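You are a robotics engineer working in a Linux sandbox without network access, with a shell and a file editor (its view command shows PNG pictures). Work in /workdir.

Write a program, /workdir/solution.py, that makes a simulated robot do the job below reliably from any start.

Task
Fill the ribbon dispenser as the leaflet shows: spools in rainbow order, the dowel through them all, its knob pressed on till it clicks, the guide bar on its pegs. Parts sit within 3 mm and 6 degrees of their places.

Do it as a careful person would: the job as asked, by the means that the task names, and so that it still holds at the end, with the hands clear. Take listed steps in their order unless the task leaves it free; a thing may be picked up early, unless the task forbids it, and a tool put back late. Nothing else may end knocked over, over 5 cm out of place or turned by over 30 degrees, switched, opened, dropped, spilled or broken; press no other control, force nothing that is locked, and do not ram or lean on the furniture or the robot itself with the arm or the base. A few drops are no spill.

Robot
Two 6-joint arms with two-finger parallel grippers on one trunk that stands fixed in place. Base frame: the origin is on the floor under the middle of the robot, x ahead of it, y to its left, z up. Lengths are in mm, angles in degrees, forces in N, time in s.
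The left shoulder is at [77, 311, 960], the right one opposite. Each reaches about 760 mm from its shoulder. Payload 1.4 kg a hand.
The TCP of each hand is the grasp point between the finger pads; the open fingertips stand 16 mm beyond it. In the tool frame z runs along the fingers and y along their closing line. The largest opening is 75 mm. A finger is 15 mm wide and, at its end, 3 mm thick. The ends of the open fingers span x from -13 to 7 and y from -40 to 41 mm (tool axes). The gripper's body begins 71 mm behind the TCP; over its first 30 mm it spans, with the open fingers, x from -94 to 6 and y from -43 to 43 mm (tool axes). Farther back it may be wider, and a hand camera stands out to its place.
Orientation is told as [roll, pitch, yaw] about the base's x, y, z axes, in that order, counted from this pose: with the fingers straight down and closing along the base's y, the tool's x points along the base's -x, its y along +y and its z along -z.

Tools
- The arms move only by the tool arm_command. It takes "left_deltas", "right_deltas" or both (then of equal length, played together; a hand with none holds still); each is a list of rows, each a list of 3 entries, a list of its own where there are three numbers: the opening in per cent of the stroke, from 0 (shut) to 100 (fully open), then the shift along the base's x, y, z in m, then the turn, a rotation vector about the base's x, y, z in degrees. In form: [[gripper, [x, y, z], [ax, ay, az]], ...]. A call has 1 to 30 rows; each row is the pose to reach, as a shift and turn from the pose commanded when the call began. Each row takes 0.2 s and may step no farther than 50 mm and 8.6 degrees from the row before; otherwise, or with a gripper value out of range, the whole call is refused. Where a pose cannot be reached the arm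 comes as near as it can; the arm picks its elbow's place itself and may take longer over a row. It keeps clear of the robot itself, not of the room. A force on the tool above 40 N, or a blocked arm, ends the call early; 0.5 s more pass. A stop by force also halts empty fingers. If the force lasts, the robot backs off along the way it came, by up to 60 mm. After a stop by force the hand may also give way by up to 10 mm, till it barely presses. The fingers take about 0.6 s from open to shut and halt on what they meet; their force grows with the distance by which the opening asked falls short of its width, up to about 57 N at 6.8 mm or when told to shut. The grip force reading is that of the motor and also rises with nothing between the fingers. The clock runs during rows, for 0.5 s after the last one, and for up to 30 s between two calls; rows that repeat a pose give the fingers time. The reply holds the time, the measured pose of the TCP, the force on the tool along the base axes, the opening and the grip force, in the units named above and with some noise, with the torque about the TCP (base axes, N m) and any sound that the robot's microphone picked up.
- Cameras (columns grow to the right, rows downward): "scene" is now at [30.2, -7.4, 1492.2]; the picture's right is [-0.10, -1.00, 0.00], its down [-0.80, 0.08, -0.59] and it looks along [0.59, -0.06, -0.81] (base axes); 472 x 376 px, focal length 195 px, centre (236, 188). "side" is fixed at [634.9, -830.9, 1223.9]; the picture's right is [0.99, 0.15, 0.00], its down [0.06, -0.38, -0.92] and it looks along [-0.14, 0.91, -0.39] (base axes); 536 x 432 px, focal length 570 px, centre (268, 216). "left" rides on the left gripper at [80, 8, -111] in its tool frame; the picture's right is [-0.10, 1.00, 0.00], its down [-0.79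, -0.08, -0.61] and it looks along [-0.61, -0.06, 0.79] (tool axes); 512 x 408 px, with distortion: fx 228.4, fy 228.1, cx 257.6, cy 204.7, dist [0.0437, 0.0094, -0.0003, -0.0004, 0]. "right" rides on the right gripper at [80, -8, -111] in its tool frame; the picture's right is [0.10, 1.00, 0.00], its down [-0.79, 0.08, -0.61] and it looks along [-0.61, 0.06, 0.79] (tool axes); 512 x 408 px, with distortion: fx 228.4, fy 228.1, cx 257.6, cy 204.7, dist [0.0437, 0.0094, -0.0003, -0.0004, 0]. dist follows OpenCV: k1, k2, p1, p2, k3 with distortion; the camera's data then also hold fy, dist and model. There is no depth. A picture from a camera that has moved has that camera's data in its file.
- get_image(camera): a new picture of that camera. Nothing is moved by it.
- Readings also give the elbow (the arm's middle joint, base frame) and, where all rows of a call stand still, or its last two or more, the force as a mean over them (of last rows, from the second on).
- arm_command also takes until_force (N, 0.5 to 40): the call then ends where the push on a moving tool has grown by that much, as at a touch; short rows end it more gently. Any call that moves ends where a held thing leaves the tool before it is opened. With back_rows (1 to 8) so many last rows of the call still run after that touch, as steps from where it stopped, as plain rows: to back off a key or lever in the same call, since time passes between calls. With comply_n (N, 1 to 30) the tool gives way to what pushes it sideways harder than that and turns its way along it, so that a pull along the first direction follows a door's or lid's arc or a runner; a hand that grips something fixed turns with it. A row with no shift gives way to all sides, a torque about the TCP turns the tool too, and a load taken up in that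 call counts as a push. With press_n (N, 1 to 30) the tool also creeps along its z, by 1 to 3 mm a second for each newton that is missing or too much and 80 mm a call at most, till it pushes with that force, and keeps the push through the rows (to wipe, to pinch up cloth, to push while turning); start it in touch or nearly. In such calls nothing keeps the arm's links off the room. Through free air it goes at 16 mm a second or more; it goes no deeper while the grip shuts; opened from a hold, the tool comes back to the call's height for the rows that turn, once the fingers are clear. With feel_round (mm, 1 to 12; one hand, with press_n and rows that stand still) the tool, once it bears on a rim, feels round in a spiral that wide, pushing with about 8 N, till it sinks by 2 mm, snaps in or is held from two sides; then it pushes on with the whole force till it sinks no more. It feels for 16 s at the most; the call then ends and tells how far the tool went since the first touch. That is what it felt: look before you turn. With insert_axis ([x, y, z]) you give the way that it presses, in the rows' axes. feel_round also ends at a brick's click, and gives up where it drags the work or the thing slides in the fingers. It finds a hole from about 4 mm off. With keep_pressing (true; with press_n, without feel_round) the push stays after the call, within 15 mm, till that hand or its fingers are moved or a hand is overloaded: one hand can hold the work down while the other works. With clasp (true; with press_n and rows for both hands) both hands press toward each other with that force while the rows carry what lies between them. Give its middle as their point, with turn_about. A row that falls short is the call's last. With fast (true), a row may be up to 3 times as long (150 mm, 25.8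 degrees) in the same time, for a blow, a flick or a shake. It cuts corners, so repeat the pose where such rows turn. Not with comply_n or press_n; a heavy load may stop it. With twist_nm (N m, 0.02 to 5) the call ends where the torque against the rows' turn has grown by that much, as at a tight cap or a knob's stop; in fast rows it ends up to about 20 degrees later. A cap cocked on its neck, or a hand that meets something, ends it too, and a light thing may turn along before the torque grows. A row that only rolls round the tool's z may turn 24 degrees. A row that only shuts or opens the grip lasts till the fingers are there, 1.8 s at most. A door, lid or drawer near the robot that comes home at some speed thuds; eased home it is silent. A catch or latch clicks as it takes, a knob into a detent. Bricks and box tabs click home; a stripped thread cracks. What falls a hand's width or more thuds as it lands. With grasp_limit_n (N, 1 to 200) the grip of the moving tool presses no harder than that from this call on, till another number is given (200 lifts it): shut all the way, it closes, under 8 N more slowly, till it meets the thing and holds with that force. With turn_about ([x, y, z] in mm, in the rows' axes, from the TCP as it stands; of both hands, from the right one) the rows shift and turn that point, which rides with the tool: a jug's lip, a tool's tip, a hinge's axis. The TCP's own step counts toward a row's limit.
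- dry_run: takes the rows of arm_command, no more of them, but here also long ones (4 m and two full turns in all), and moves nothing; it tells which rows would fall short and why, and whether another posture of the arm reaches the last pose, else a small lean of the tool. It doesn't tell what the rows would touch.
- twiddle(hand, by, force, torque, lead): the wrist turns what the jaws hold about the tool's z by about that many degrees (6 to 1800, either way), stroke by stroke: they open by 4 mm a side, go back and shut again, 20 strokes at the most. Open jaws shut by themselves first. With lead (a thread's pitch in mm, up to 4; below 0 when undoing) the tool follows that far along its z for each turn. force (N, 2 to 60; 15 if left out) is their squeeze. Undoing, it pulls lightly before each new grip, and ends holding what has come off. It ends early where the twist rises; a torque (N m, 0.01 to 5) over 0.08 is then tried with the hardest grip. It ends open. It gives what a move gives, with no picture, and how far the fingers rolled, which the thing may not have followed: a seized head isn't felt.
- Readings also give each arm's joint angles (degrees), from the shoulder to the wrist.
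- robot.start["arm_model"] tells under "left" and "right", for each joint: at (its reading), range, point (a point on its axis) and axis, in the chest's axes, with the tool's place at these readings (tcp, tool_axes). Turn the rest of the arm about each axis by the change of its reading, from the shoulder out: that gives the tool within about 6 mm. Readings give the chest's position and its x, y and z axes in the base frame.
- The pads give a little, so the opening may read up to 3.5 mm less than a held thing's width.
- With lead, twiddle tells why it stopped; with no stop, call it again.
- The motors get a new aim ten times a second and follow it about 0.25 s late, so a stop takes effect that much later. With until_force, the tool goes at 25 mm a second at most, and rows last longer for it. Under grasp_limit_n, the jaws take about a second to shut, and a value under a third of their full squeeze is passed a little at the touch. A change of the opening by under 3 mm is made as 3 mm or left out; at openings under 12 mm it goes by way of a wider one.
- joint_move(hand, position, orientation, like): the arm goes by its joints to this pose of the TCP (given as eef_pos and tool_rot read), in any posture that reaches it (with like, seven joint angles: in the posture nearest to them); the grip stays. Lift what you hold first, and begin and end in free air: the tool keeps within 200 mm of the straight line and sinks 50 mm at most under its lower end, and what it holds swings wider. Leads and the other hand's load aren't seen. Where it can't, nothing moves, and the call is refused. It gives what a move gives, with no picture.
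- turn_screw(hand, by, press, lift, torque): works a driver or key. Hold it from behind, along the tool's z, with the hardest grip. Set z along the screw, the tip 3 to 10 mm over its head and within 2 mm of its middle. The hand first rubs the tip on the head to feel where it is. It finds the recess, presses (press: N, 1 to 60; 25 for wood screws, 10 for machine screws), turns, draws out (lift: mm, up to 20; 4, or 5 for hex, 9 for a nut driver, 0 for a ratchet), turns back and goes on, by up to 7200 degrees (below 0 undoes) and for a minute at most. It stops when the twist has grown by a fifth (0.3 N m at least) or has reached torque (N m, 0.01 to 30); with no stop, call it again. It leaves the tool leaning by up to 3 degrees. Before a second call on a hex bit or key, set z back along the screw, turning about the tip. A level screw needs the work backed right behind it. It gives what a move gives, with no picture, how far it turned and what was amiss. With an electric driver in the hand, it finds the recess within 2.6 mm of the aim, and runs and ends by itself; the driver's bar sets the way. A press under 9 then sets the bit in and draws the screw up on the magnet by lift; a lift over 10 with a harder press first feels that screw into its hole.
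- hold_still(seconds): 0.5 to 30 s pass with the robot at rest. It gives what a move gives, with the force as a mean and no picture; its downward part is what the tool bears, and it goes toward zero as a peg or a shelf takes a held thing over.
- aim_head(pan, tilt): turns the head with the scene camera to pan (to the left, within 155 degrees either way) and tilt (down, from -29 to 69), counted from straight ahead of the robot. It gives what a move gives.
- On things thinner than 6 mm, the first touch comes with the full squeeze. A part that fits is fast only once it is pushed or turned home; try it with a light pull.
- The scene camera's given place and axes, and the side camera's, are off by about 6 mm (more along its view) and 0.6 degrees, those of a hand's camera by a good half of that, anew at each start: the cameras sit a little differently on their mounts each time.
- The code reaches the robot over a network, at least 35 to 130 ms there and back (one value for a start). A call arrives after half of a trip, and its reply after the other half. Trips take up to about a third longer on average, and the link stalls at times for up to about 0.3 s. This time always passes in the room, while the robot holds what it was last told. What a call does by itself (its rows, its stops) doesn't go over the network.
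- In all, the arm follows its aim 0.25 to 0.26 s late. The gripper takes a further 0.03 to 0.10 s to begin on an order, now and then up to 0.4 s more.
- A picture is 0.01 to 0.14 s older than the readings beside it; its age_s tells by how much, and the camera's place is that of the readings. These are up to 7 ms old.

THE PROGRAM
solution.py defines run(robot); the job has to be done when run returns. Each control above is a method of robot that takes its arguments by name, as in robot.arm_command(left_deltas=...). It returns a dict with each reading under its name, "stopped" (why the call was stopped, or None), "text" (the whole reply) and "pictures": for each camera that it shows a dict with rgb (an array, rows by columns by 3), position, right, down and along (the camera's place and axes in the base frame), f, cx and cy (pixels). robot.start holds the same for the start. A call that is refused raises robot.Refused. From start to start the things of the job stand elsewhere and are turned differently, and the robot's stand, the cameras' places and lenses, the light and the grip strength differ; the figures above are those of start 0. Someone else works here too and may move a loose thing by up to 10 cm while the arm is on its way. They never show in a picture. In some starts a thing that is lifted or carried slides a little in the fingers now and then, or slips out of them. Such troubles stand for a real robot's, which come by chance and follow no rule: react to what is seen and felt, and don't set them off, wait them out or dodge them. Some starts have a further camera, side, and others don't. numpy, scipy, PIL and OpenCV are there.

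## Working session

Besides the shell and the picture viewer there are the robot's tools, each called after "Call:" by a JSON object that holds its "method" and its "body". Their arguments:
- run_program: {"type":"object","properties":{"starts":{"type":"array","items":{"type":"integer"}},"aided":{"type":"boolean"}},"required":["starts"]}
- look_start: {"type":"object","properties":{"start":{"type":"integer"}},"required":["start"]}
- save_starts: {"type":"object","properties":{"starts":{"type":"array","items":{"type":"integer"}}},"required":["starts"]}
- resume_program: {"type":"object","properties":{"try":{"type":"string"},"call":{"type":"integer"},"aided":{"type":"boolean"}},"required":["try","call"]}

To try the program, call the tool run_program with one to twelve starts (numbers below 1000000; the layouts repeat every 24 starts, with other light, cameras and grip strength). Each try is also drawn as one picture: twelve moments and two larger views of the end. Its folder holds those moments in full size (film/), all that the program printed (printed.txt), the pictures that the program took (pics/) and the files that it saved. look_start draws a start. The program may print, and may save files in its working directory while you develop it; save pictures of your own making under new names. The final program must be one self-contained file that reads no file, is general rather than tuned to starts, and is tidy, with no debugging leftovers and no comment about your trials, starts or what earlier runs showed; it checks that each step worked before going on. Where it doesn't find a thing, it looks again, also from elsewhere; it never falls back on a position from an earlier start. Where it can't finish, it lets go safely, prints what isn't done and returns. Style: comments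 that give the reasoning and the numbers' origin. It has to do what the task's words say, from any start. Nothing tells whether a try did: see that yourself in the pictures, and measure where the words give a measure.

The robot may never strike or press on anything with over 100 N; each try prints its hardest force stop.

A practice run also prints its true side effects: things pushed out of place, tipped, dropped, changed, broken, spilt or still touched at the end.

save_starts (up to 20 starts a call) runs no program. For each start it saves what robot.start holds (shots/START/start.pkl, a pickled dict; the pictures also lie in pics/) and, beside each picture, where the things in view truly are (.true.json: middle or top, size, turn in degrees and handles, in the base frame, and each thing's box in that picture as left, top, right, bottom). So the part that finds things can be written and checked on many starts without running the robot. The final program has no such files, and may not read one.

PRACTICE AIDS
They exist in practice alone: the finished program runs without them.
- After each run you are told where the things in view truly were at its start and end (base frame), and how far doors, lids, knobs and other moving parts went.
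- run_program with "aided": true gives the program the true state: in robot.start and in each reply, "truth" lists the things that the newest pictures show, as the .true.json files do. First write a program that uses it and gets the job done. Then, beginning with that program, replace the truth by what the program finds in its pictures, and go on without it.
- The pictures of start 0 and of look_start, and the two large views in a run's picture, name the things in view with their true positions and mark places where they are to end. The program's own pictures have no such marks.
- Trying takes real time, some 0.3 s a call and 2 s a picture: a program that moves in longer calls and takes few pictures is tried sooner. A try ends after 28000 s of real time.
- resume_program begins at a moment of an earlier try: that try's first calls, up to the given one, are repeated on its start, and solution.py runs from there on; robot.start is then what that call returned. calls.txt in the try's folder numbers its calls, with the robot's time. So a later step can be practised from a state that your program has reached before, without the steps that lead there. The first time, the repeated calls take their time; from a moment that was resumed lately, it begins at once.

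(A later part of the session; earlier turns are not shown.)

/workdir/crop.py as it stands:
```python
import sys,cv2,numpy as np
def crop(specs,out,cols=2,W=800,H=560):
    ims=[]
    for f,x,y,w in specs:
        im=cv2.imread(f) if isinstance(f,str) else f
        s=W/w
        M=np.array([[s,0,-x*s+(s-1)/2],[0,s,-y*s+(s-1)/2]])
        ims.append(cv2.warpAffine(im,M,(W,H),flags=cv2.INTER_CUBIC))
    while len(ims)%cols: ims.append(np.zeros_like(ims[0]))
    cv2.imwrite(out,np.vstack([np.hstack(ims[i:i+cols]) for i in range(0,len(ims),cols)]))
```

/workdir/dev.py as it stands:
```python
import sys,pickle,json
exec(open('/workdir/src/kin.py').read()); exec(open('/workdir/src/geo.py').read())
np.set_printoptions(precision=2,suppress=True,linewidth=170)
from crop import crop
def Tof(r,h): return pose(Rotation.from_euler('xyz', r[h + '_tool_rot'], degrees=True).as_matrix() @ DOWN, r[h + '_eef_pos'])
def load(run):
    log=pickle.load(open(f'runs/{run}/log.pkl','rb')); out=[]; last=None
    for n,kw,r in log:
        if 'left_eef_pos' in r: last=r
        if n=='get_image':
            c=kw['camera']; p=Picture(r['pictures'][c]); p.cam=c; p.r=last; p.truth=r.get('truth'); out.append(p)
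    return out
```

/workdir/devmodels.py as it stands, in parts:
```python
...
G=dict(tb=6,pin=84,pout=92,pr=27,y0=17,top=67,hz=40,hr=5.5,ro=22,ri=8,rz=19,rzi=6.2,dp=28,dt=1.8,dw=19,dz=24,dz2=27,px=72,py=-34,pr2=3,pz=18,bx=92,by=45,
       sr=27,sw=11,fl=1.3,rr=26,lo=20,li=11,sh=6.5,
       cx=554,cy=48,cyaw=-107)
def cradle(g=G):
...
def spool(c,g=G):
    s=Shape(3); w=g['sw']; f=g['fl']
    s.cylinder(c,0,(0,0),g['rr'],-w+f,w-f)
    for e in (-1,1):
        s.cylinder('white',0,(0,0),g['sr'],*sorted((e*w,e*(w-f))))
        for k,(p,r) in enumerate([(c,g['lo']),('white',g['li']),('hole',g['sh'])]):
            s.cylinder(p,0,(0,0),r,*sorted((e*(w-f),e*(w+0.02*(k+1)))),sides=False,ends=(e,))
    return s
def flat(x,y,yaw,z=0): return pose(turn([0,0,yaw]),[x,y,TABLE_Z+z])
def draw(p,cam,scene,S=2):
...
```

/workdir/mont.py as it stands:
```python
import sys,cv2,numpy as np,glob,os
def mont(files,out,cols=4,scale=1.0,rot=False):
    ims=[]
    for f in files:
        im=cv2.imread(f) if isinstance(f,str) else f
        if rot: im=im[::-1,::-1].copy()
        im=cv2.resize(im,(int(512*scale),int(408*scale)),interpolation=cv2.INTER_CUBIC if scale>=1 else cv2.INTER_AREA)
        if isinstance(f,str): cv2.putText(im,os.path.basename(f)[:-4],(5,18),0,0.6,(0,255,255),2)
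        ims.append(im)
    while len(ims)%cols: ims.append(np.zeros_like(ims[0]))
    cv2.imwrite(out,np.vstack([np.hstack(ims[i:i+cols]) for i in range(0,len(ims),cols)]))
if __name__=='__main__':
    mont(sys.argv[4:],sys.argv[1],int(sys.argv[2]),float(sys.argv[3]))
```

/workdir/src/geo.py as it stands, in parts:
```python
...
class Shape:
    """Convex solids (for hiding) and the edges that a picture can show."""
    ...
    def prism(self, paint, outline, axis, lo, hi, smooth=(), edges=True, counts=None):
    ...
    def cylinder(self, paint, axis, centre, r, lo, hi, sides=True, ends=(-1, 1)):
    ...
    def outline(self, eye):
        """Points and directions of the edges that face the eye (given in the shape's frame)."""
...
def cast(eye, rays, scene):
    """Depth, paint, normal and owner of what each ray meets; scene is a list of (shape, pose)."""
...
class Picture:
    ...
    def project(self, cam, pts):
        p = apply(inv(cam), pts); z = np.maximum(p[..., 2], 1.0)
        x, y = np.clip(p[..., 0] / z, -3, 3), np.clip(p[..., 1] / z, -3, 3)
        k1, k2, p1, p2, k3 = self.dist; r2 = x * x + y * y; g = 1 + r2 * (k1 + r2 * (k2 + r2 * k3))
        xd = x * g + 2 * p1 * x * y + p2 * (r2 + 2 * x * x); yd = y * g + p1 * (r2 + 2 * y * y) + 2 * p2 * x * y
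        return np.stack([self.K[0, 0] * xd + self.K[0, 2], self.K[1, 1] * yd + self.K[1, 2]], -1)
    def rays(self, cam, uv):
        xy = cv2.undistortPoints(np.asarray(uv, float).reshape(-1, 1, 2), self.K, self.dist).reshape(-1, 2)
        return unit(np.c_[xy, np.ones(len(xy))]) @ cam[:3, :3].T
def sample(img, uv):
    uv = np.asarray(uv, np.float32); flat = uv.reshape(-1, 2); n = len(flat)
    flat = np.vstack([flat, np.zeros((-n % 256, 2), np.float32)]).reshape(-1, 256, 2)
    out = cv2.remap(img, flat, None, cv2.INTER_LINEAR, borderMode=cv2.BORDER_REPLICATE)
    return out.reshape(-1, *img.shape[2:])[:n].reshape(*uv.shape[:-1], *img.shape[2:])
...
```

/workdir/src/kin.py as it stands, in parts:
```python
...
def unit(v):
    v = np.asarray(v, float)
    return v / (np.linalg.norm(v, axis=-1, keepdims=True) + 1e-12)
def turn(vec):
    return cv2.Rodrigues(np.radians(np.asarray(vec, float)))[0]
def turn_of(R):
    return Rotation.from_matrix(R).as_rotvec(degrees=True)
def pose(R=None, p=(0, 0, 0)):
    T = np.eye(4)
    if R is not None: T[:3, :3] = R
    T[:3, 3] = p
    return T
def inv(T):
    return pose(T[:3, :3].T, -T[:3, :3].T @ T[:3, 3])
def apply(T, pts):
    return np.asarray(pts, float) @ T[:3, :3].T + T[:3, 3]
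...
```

View /workdir/pics/m.png

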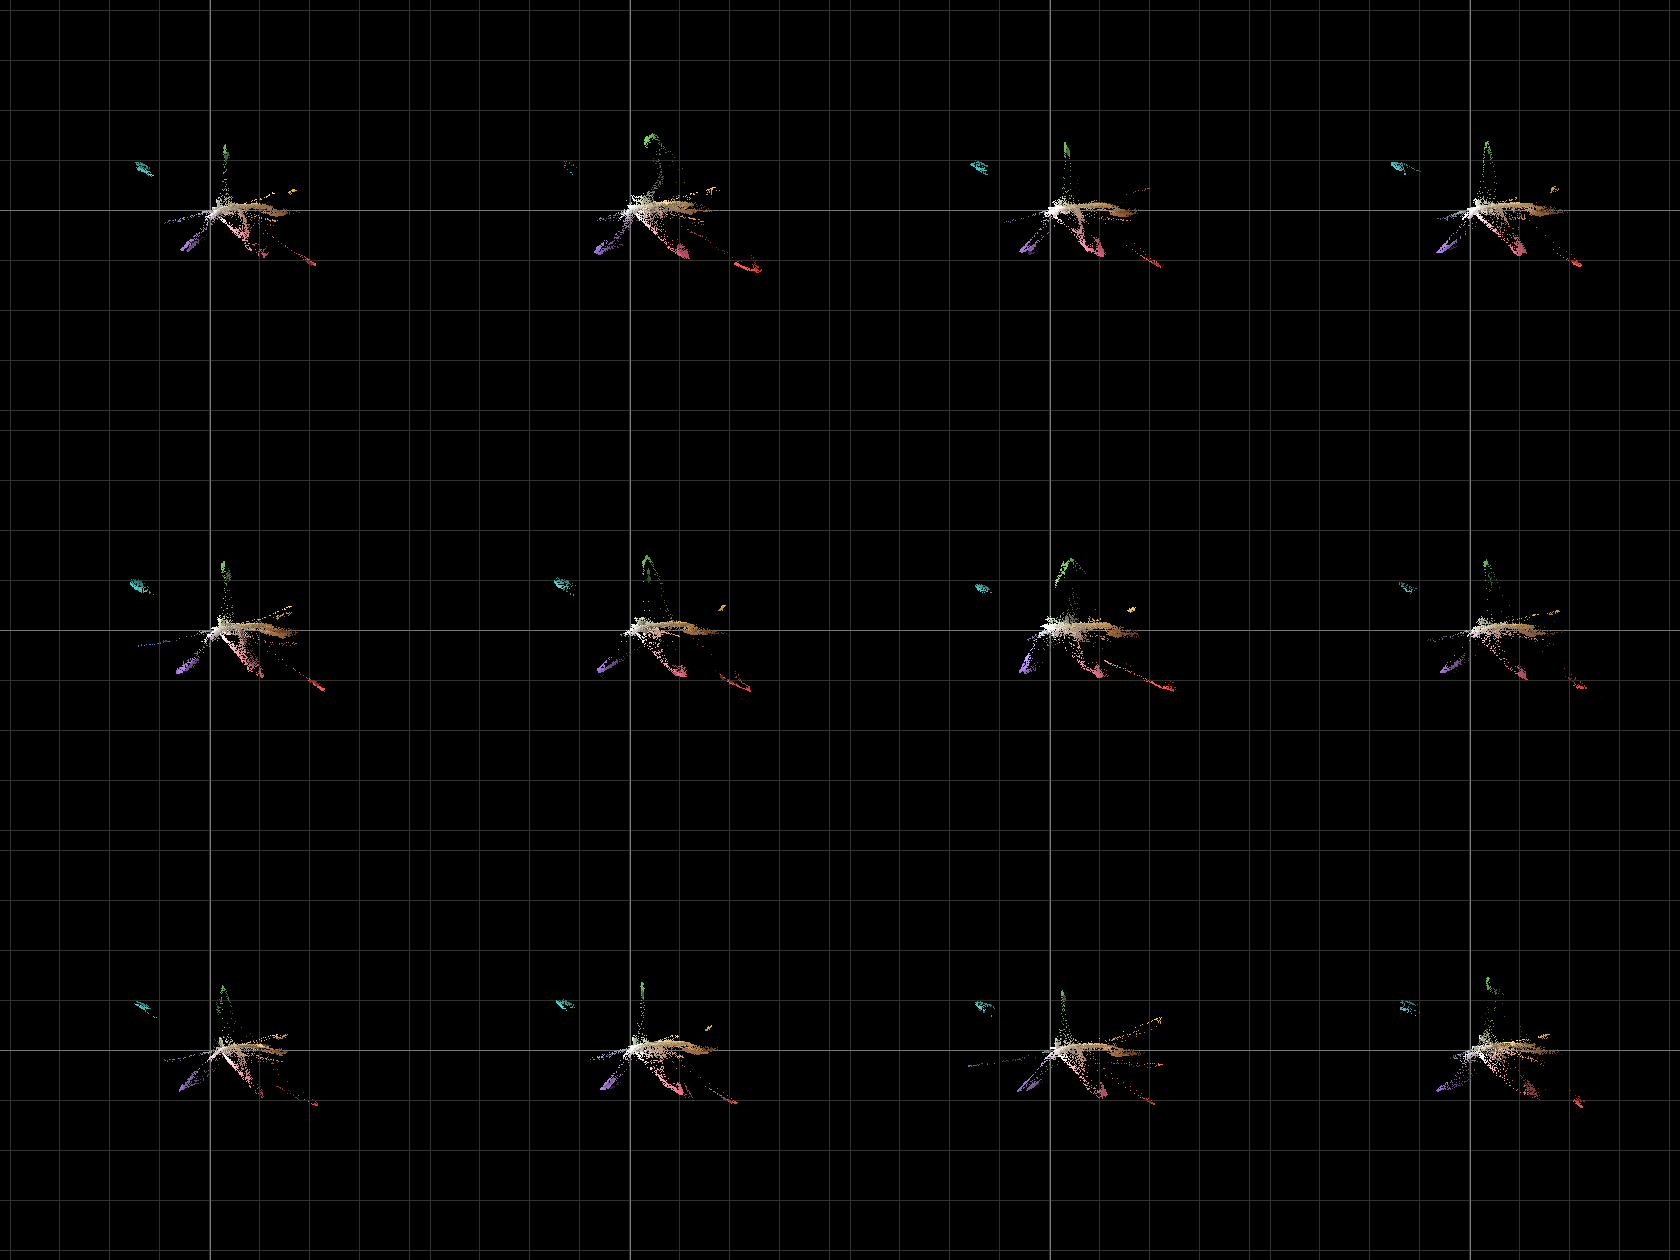

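```bash
cd /workdir && cat >> src/geo.py <<'E'
PAINT = {'white': (0.02, 0.0), 'hole': (0.03, 0.0), 'table': (0.098, 0.017), 'wood': (0.25, 0.015), 'teak': (0.31, -0.015), 'beech': (0.21, 0.02),
         'teal': (-0.28, 0.17), 'pink': (0.21, -0.18), 'red': (0.43, -0.22), 'orange': (0.42, -0.06),
         'yellow': (0.38, 0.10), 'green': (0.06, 0.26), 'blue': (-0.32, -0.06), 'purple': (-0.11, -0.16), 'black': (0.02, 0.0)}
TABLE_RGB = np.array([150.0, 136.0, 110.0])
def chroma(rgb):
    s = rgb.sum(-1) + 12
    return np.stack([(rgb[..., 0] - rgb[..., 2]) / s, (2 * rgb[..., 1] - rgb[..., 0] - rgb[..., 2]) / s / 3 ** 0.5], -1)
E
cat >> devmodels.py <<'E'
def prep(p):
    f=p.rgb.astype(np.float32); C=chroma(f); L=f.mean(-1)
    dark=((cv2.blur(L,(3,3))<85)&(np.linalg.norm(cv2.blur(C,(3,3))-[0.02,0],axis=-1)<0.07)).astype(np.uint8); dark[:165]=0
    n,lab=cv2.connectedComponents(cv2.morphologyEx(dark,cv2.MORPH_OPEN,np.ones((2,2))))
    m=(lab==lab[395,256]).astype(np.uint8); m=np.maximum.accumulate(m,0); m[:2]=m[-2:]=1; m[:,:2]=m[:,-2:]=1
    p.mask=cv2.dilate(m,np.ones((7,7))).astype(np.float32)
    g=np.array([[a,b,740] for a in range(440,720,10) for b in range(-250,350,10)]); uv=p.project(p.told,g)
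    ok=(sample(p.mask,uv)==0)&(apply(inv(p.told),g)[:,2]>50)
    c=sample(f,uv[ok]); ch=chroma(c); med=np.median(ch,0)
    for i in range(3): k=np.linalg.norm(ch-med,axis=1)<0.03; med=np.median(ch[k],0)
    tab=np.median(c[k],0); p.img=(f*(TABLE_RGB/tab)).astype(np.float32)
def probes(p,cam,scene,which=None):
    eye=cam[:3,3]; out=[]
    for k,(sh,T) in enumerate(scene):
        if which is not None and k not in which: continue
        pts,dirs,ids=sh.outline(apply(inv(T),eye))
        out.append(np.c_[apply(T,pts),dirs@T[:3,:3].T,ids,np.full(len(ids),k)])
    E=np.vstack(out); uv=p.project(cam,E[:,:3])
    ok=(sample(p.mask,uv)==0)&(apply(inv(cam),E[:,:3])[:,2]>40); E,uv=E[ok],uv[ok]
    t=p.project(cam,E[:,:3]+0.1*E[:,3:6])-uv; t=unit(t); n=np.c_[-t[:,1],t[:,0]]
    d=np.linalg.norm(E[:,:3]-eye,axis=1)
    if not len(E): return None
    offs=[0,-0.4,0.4,-1.6,1.6]
    dep,pa,no,ow=[a.reshape(len(offs),len(E),*a.shape[1:]) for a in cast(eye,p.rays(cam,np.vstack([uv+o*n for o in offs])),scene)]
    ok=(dep[0]>d-1.5)&(pa[1]==pa[3])&(pa[2]==pa[4])&(pa[3]!=pa[4])
    return dict(P=E[ok,:3],uv=uv[ok],n=n[ok],id=E[ok,6].astype(int),own=E[ok,7].astype(int),a=pa[3][ok],b=pa[4][ok])
def feat(rgb): return np.concatenate([chroma(rgb),0.12*np.log(rgb.mean(-1,keepdims=True)+10)],-1)
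def wanted(q):
    A=np.array([PAINT[x] for x in q['a']]);B=np.array([PAINT[x] for x in q['b']])
    dark=lambda v:np.isin(v,['hole','black'])*1.0
    return A,B,np.c_[B-A,0.07*(dark(q['a'])-dark(q['b']))]
def coarse(p,cam,scene,R=30,which=None):
    q=probes(p,cam,scene,which); A,B,D=wanted(q); F=feat(cv2.GaussianBlur(p.img,(0,0),1.2)).astype(np.float32)
    i=np.random.default_rng(0).permutation(len(D))[:300]; uv,n,A,B,D=q['uv'][i],q['n'][i],A[i],B[i],D[i]
    g=np.arange(-R,R+1,2.); S=np.stack(np.meshgrid(g,g),-1).reshape(-1,1,2); c=uv.mean(0); best=(-1,)
    for ang in (-6,-3,0,3,6):
      for sc in (0.94,1,1.06):
        M=turn([0,0,ang])[:2,:2]*sc; u=(uv-c)@M.T+c
        fa,fb=sample(F,u-2.5*n+S)[...,:2],sample(F,u+2.5*n+S)[...,:2]
        s=np.clip(((fb-fa)*D[:,:2]).sum(-1)/((D[:,:2]**2).sum(-1)+1e-3),0,0.7)*np.exp(-(((fa+fb-A-B)/2)**2).sum(-1)/(2*(0.03+0.25*np.linalg.norm(D,axis=1))**2))
        s=s.mean(1); j=s.argmax()
        if s[j]>best[0]: best=(s[j],u+S[j])
    return q['P'][i],best[1],best[0]
def match(p,q,R):
    A,B,D=wanted(q); n=q['n']; t=np.c_[n[:,1],-n[:,0]]
    s=np.arange(-R-2,R+2.01,0.5)
    prof=np.mean([sample(p.img,q['uv'][:,None]+s[None,:,None]*n[:,None]+k*t[:,None]) for k in (-0.8,0,0.8)],0)
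    F=feat(prof); sz=np.linalg.norm(D,axis=1,keepdims=True)
    g=((F[:,6:-2]-F[:,2:-6])*D[:,None]).sum(-1)/sz**2
    fa=(F[:,:-8]+F[:,1:-7])[...,:2]/2; fb=(F[:,8:]+F[:,7:-1])[...,:2]/2
    def off(f,C): return ((f-C[:,None])**2).sum(-1)/(0.025+0.15*np.linalg.norm(C,axis=1,keepdims=True)+0.2*sz)**2
    sc=g*np.exp(-0.25*(off(fa,A)+off(fb,B)))
    j=(np.minimum(sc,1+0.1*sc)*np.exp(-0.5*(s[4:-4]/(R+0.5))**2)).argmax(1); r=np.arange(len(j))
    good=(sc[r,j]>0.25)&(j>0)&(j<sc.shape[1]-1)
    # sub-pixel: centroid of the colour change
    win=prof[r[:,None],j[:,None]+np.arange(9)]
    if GAMMA!=1: win=win**GAMMA
    dv=np.diff(win,axis=1); dirn=unit(win[:,6:].mean(1)-win[:,:3].mean(1))
    w=np.maximum((dv*dirn[:,None]).sum(-1),0)**2*np.array([.3,.7,1,1,1,1,.7,.3])
    shift=(w*(np.arange(8)-3.5)*0.5).sum(1)/(w.sum(1)+1e-9)
    return s[4:-4][j]+shift,good
GAMMA=1
def step(cam,x): return cam@pose(turn(x[3:]),x[:3])
def solve(p,cam,P,target,n,prior=None,c=0.7):
    for it in range(4):
        f=lambda x:((p.project(step(cam,x),P)-target)*n).sum(1)
        r=f(np.zeros(6)); J=np.array([(f(e*1e-3)-r)/1e-3 for e in np.eye(6)]).T
        w=1/(1+(r/c)**2); H=(J.T*w)@J+np.eye(6)*1e-2
        cam=step(cam,-np.linalg.solve(H,(J.T*w)@r))
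    return cam,r
def fit(p,cam,scene,Rs=(5,3,2,1.5),which=None):
    for R in Rs:
        q=probes(p,cam,scene,which); o,good=match(p,q,R)
        q={k:v[good] for k,v in q.items()}; q['t']=q['uv']+o[good,None]*q['n']
        cam,r=solve(p,cam,q['P'],q['t'],q['n'],c=R/3); q['r']=r; q['frac']=good.mean()
    return cam,q
E
cat > t.py <<'E'
from devmodels import *
from mont import mont
import time
P=load('005_start0')
sc=[(cradle(),flat(554,48,-107))]
res={}
for i,p in enumerate(P):
    prep(p); t=time.time()
    q=probes(p,p.told,sc)
    if q is None or len(q['P'])<100: continue
    X,uv,s=coarse(p,p.told,sc)
    cam,_=solve(p,p.told,np.r_[X,X],np.r_[uv,uv],np.repeat(np.eye(2),len(X),0),c=5)
    cam,q=fit(p,cam,sc); res[i]=cam
    print(i,round(s,2),len(q['r']),round(q['frac'],2),np.median(abs(q['r'])).round(2),cam[:3,3]-p.told[:3,3],turn_of(cam[:3,:3]@p.told[:3,:3].T),round(time.time()-t,1))
pickle.dump(res,open('cams.pkl','wb'))
crop([(draw(P[i],res[i],sc,3),330,0,900) for i in [4,17,25,29,49,60]],'pics/m.png',W=900,H=600)
E
python3 t.py | awk 'NR%3==0'
```

```text
2 0.33 223 0.44 0.37 [22.11 -9.24 10.75] [ 5.87  5.57 -1.01] 0.9
5 0.29 204 0.44 0.19 [11.54 -2.32 14.28] [ 3.91  2.82 -1.06] 1.3
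8 0.42 181 0.45 0.19 [ 8.19 -5.43 10.95] [ 4.45  2.32 -1.08] 0.9
11 0.3 105 0.41 0.19 [-20.08  14.82 -17.67] [-2.2  -3.84 -1.02] 1.1
16 0.35 274 0.58 0.36 [ 31.75 -13.4    7.16] [ 5.4   8.63 -0.  ] 1.5
19 0.37 322 0.61 0.24 [-8.82  8.69  7.79] [-1.65  1.   -1.83] 1.1
23 0.32 276 0.51 0.27 [37.1  -2.5  16.23] [ 2.1   9.85 -1.26] 1.3
26 0.28 241 0.43 0.17 [15.92  7.1   5.06] [ 2.16  5.39 -1.83] 1.4
29 0.27 256 0.41 0.21 [ 63.28 -12.97 -17.38] [ 5.4  14.85 -1.09] 1.4
32 0.31 331 0.56 0.25 [4.96 2.89 5.68] [ 0.62  3.28 -1.85] 1.3
35 0.33 300 0.55 0.26 [3.   5.52 5.06] [-0.05  2.75 -1.82] 1.4
38 0.29 101 0.55 0.16 [12.87 -3.44 -1.51] [-2.15  2.05  2.48] 1.0
41 0.36 237 0.53 0.3 [-1.94 -0.05 17.07] [-4.81 -1.41  2.47] 1.3Traceback (most recent call last):
  File "/workdir/t.py", line 8, in <module>
    prep(p); t=time.time()
    ~~~~^^^
  File "/workdir/devmodels.py", line 45, in prep
    c=sample(f,uv[ok]); ch=chroma(c); med=np.median(ch,0)
  File "<string>", line 99, in sample
cv2.error: OpenCV(4.12.0) /io/opencv/modules/imgproc/src/imgwarp.cpp:1703: error: (-215:Assertion failed) !_map1.empty() in function 'remap'
```

View /workdir/pics/m.png

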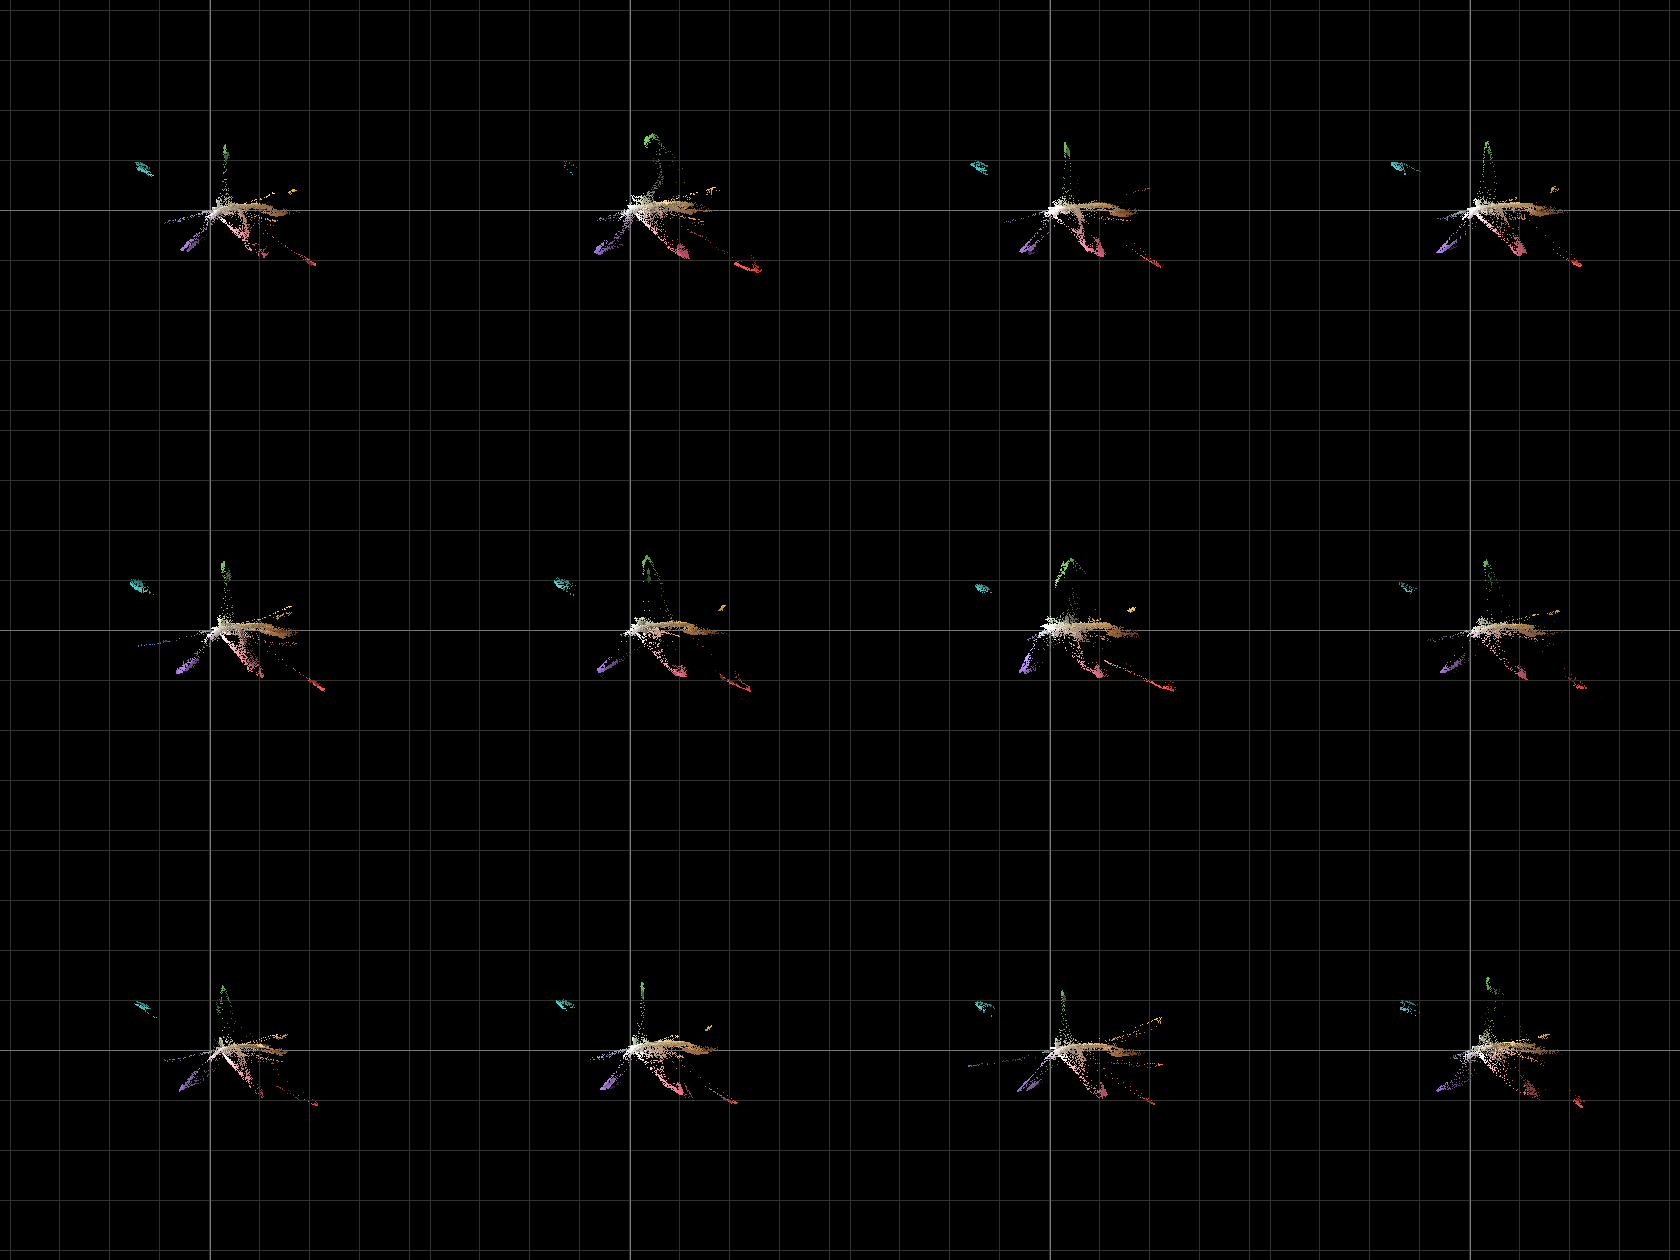

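```bash
cd /workdir; python3 -c "
from crop import *
P='runs/005_start0/pics/%03d_left.png';Q='runs/005_start0/pics/%03d_right.png';O='runs/004_start0/pics/%03d_left.png'
crop([(O%26,80,80,320),(O%26,340,110,172),(P%28,160,0,220),(Q%205,70,0,300),(Q%213,90,0,260),(Q%232,160,0,260)],'pics/m.png',W=800,H=520)"
```

```text
(no output)
```

View /workdir/pics/m.png

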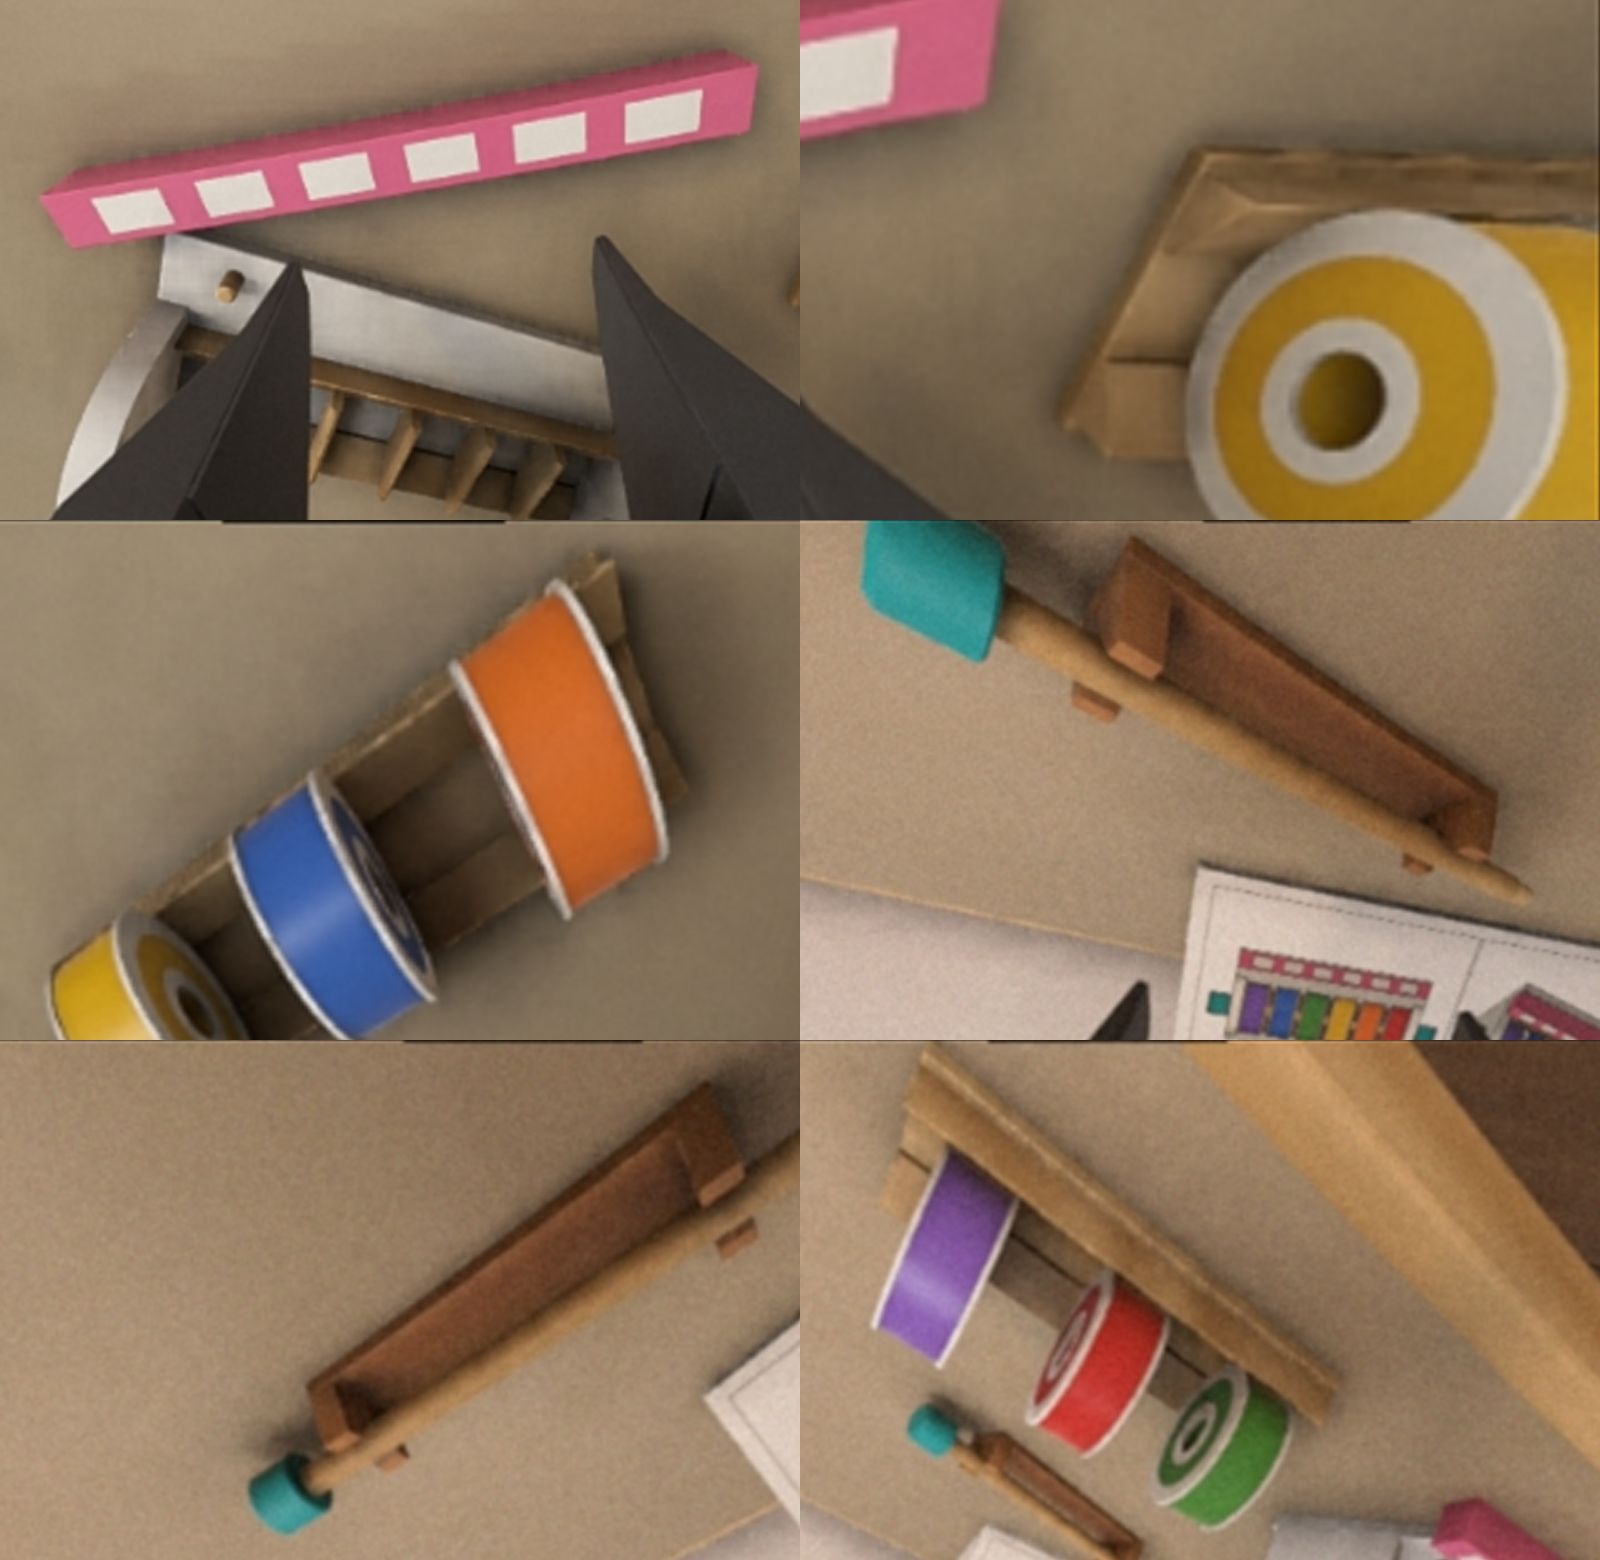

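```bash
cd /workdir && cat >> devmodels.py <<'E'
G.update(bl=92,bw=8,bh=20,lp=27.5,lx=9,ly=5,kr=11,kh=20,dr=4.5,dh=20,dhr=11,dl=216,sl=15,spr=3.8,hl=78,hw=26,hb=5,hro=22,hri=8,hrz=17,hl2=76,rl=65,rw=16,rb=4,rx=61,rt=4,rh=22,rv=9,dzz=19,sz=34)
def bar(g=G):
    s=Shape(3); s.box('pink',(-g['bl'],g['bl']),(-g['bw'],g['bw']),(0,g['bh']))
    for k in np.arange(6)-2.5: s.box('white',(k*g['lp']-g['lx'],k*g['lp']+g['lx']),(-g['ly'],g['ly']),(g['bh']-0.02,g['bh']+0.05))
    return s
def knob(g=G):
    return Shape(2).cylinder('teal',2,(0,0),g['kr'],0,g['kh'])
def dowel(g=G):
    s=Shape(3); L=g['dl']/2
    s.cylinder('teal',0,(0,0),g['dhr'],L-g['dh'],L); s.cylinder('beech',0,(0,0),g['dr'],-L+g['sl'],L-g['dh']); s.cylinder('beech',0,(0,0),g['spr'],-L,-L+g['sl'])
    return s
def holder(g=G):
    s=Shape(4); s.box('wood',(-g['hl'],g['hl']),(-g['hw'],g['hw']),(0,g['hb']))
    for e in (-1,1): s.prism('wood',[(e*g['hro'],g['hb']),(e*g['hro'],g['hrz']),(e*g['hri'],g['hb'])],0,-g['hl2'],g['hl2'])
    return s
def rest(g=G):
    s=Shape(3); s.box('teak',(-g['rl'],g['rl']),(-g['rw'],g['rw']),(0,g['rb']))
    for a in (-1,1):
      for e in (-1,1): s.prism('teak',[(0,g['rb']),(e*g['rw'],g['rb']),(e*g['rw'],g['rh']),(e*g['rv'],g['rh']),(0,g['rh']-g['rv'])],0,a*g['rx']-g['rt'],a*g['rx']+g['rt'])
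    return s
COL=['red','orange','yellow','green','blue','purple']
O=dict(cradle=[554,48,-107],bar=[456,40,-76],knob=[599,302,0],dowel=[710,-91,-95],rest=[709,-94,-95],h1=[478,255,-90],h2=[529,-202,-77],red=[529,-202,-77],orange=[478,309,-90],yellow=[478,201,-90],green=[516,-150,-77],blue=[478,255,-90],purple=[541,-255,-77])
def build(name,g):
    f={'cradle':cradle,'bar':bar,'knob':knob,'dowel':dowel,'rest':rest,'h1':holder,'h2':holder}.get(name)
    return f(g) if f else spool(name,g)
def zof(name,g): return g['sz'] if name in COL else g['dzz'] if name=='dowel' else 0
def world(g=G,o=O): return [(build(n,g),flat(*o[n],zof(n,g))) for n in o]
E
sed -i 's/c=sample(f,uv\[ok\])/ok=ok if ok.sum()>20 else np.ones(len(ok),bool); c=sample(f,uv[ok])/' devmodels.py
cat > t.py <<'E'
from devmodels import *
import time
P=load('005_start0')
sc=world()
res={}
for i,p in enumerate(P):
    prep(p); t=time.time()
    q=probes(p,p.told,sc)
    if q is None or len(q['P'])<100: continue
    X,uv,s=coarse(p,p.told,sc)
    cam,_=solve(p,p.told,np.r_[X,X],np.r_[uv,uv],np.repeat(np.eye(2),len(X),0),c=5)
    cam,q=fit(p,cam,sc,(6,5,3,2)); res[i]=cam
    print(i,round(s,2),len(q['r']),round(q['frac'],2),np.median(abs(q['r'])).round(2),cam[:3,3]-p.told[:3,3],turn_of(cam[:3,:3]@p.told[:3,:3].T),round(time.time()-t,1))
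pickle.dump(res,open('cams.pkl','wb'))
crop([(draw(P[i],res[i],sc,3),330,0,900) for i in [4,17,25,29,49,60]],'pics/m.png',W=900,H=600)
E
python3 t.py | awk 'NR%4==0'
```

```text
3 0.3 843 0.62 0.32 [ 3.84  4.68 -6.1 ] [ 0.97  2.   -0.83] 1.8
7 0.26 793 0.61 0.36 [ 7.7   7.63 -6.29] [ 1.25  2.38 -0.87] 1.5
11 0.26 987 0.67 0.29 [ 3.21  3.4  -0.94] [-0.44  1.97 -0.62] 1.6
17 0.28 658 0.65 0.6 [ 3.81  2.23 -3.73] [ 1.74  2.97 -0.06] 1.6
21 0.4 525 0.65 0.46 [ 4.51 -0.64 -4.38] [ 1.3   3.38 -0.77] 1.6
25 0.26 658 0.53 0.49 [ 0.45  7.07 -2.81] [ 1.45  1.81 -1.22] 2.0
29 0.31 769 0.53 0.58 [ 3.06 12.23 -1.26] [-0.53  0.49 -0.11] 1.4
33 0.29 644 0.63 0.49 [ 8.52  0.52 -4.51] [ 1.01  3.63 -1.07] 1.3
37 0.33 506 0.8 0.38 [ 8.28 -2.57  3.61] [-2.3  -0.93  3.06] 1.2
41 0.25 678 0.6 0.48 [ 5.5  -5.96  5.82] [-2.61 -1.36  3.57] 1.6
50 0.29 764 0.54 0.53 [-9.38 -7.21 -0.73] [-1.59  0.36  3.88] 1.7
54 0.35 680 0.75 0.32 [-8.25  2.39 -3.41] [-1.04 -2.59  3.55] 1.3
59 0.31 689 0.63 0.32 [3.76 6.68 2.91] [-1.23 -1.45  3.64] 1.4
63 0.33 647 0.59 0.31 [6.83 4.55 1.2 ] [-1.16 -0.53  3.7 ] 1.2
67 0.32 570 0.63 0.22 [6.57 1.68 2.01] [-1.18  0.03  4.2 ] 1.2
72 0.29 451 0.48 0.54 [-9.26 -1.02 -1.3 ] [-1.4  -1.08  3.12] 1.3
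```

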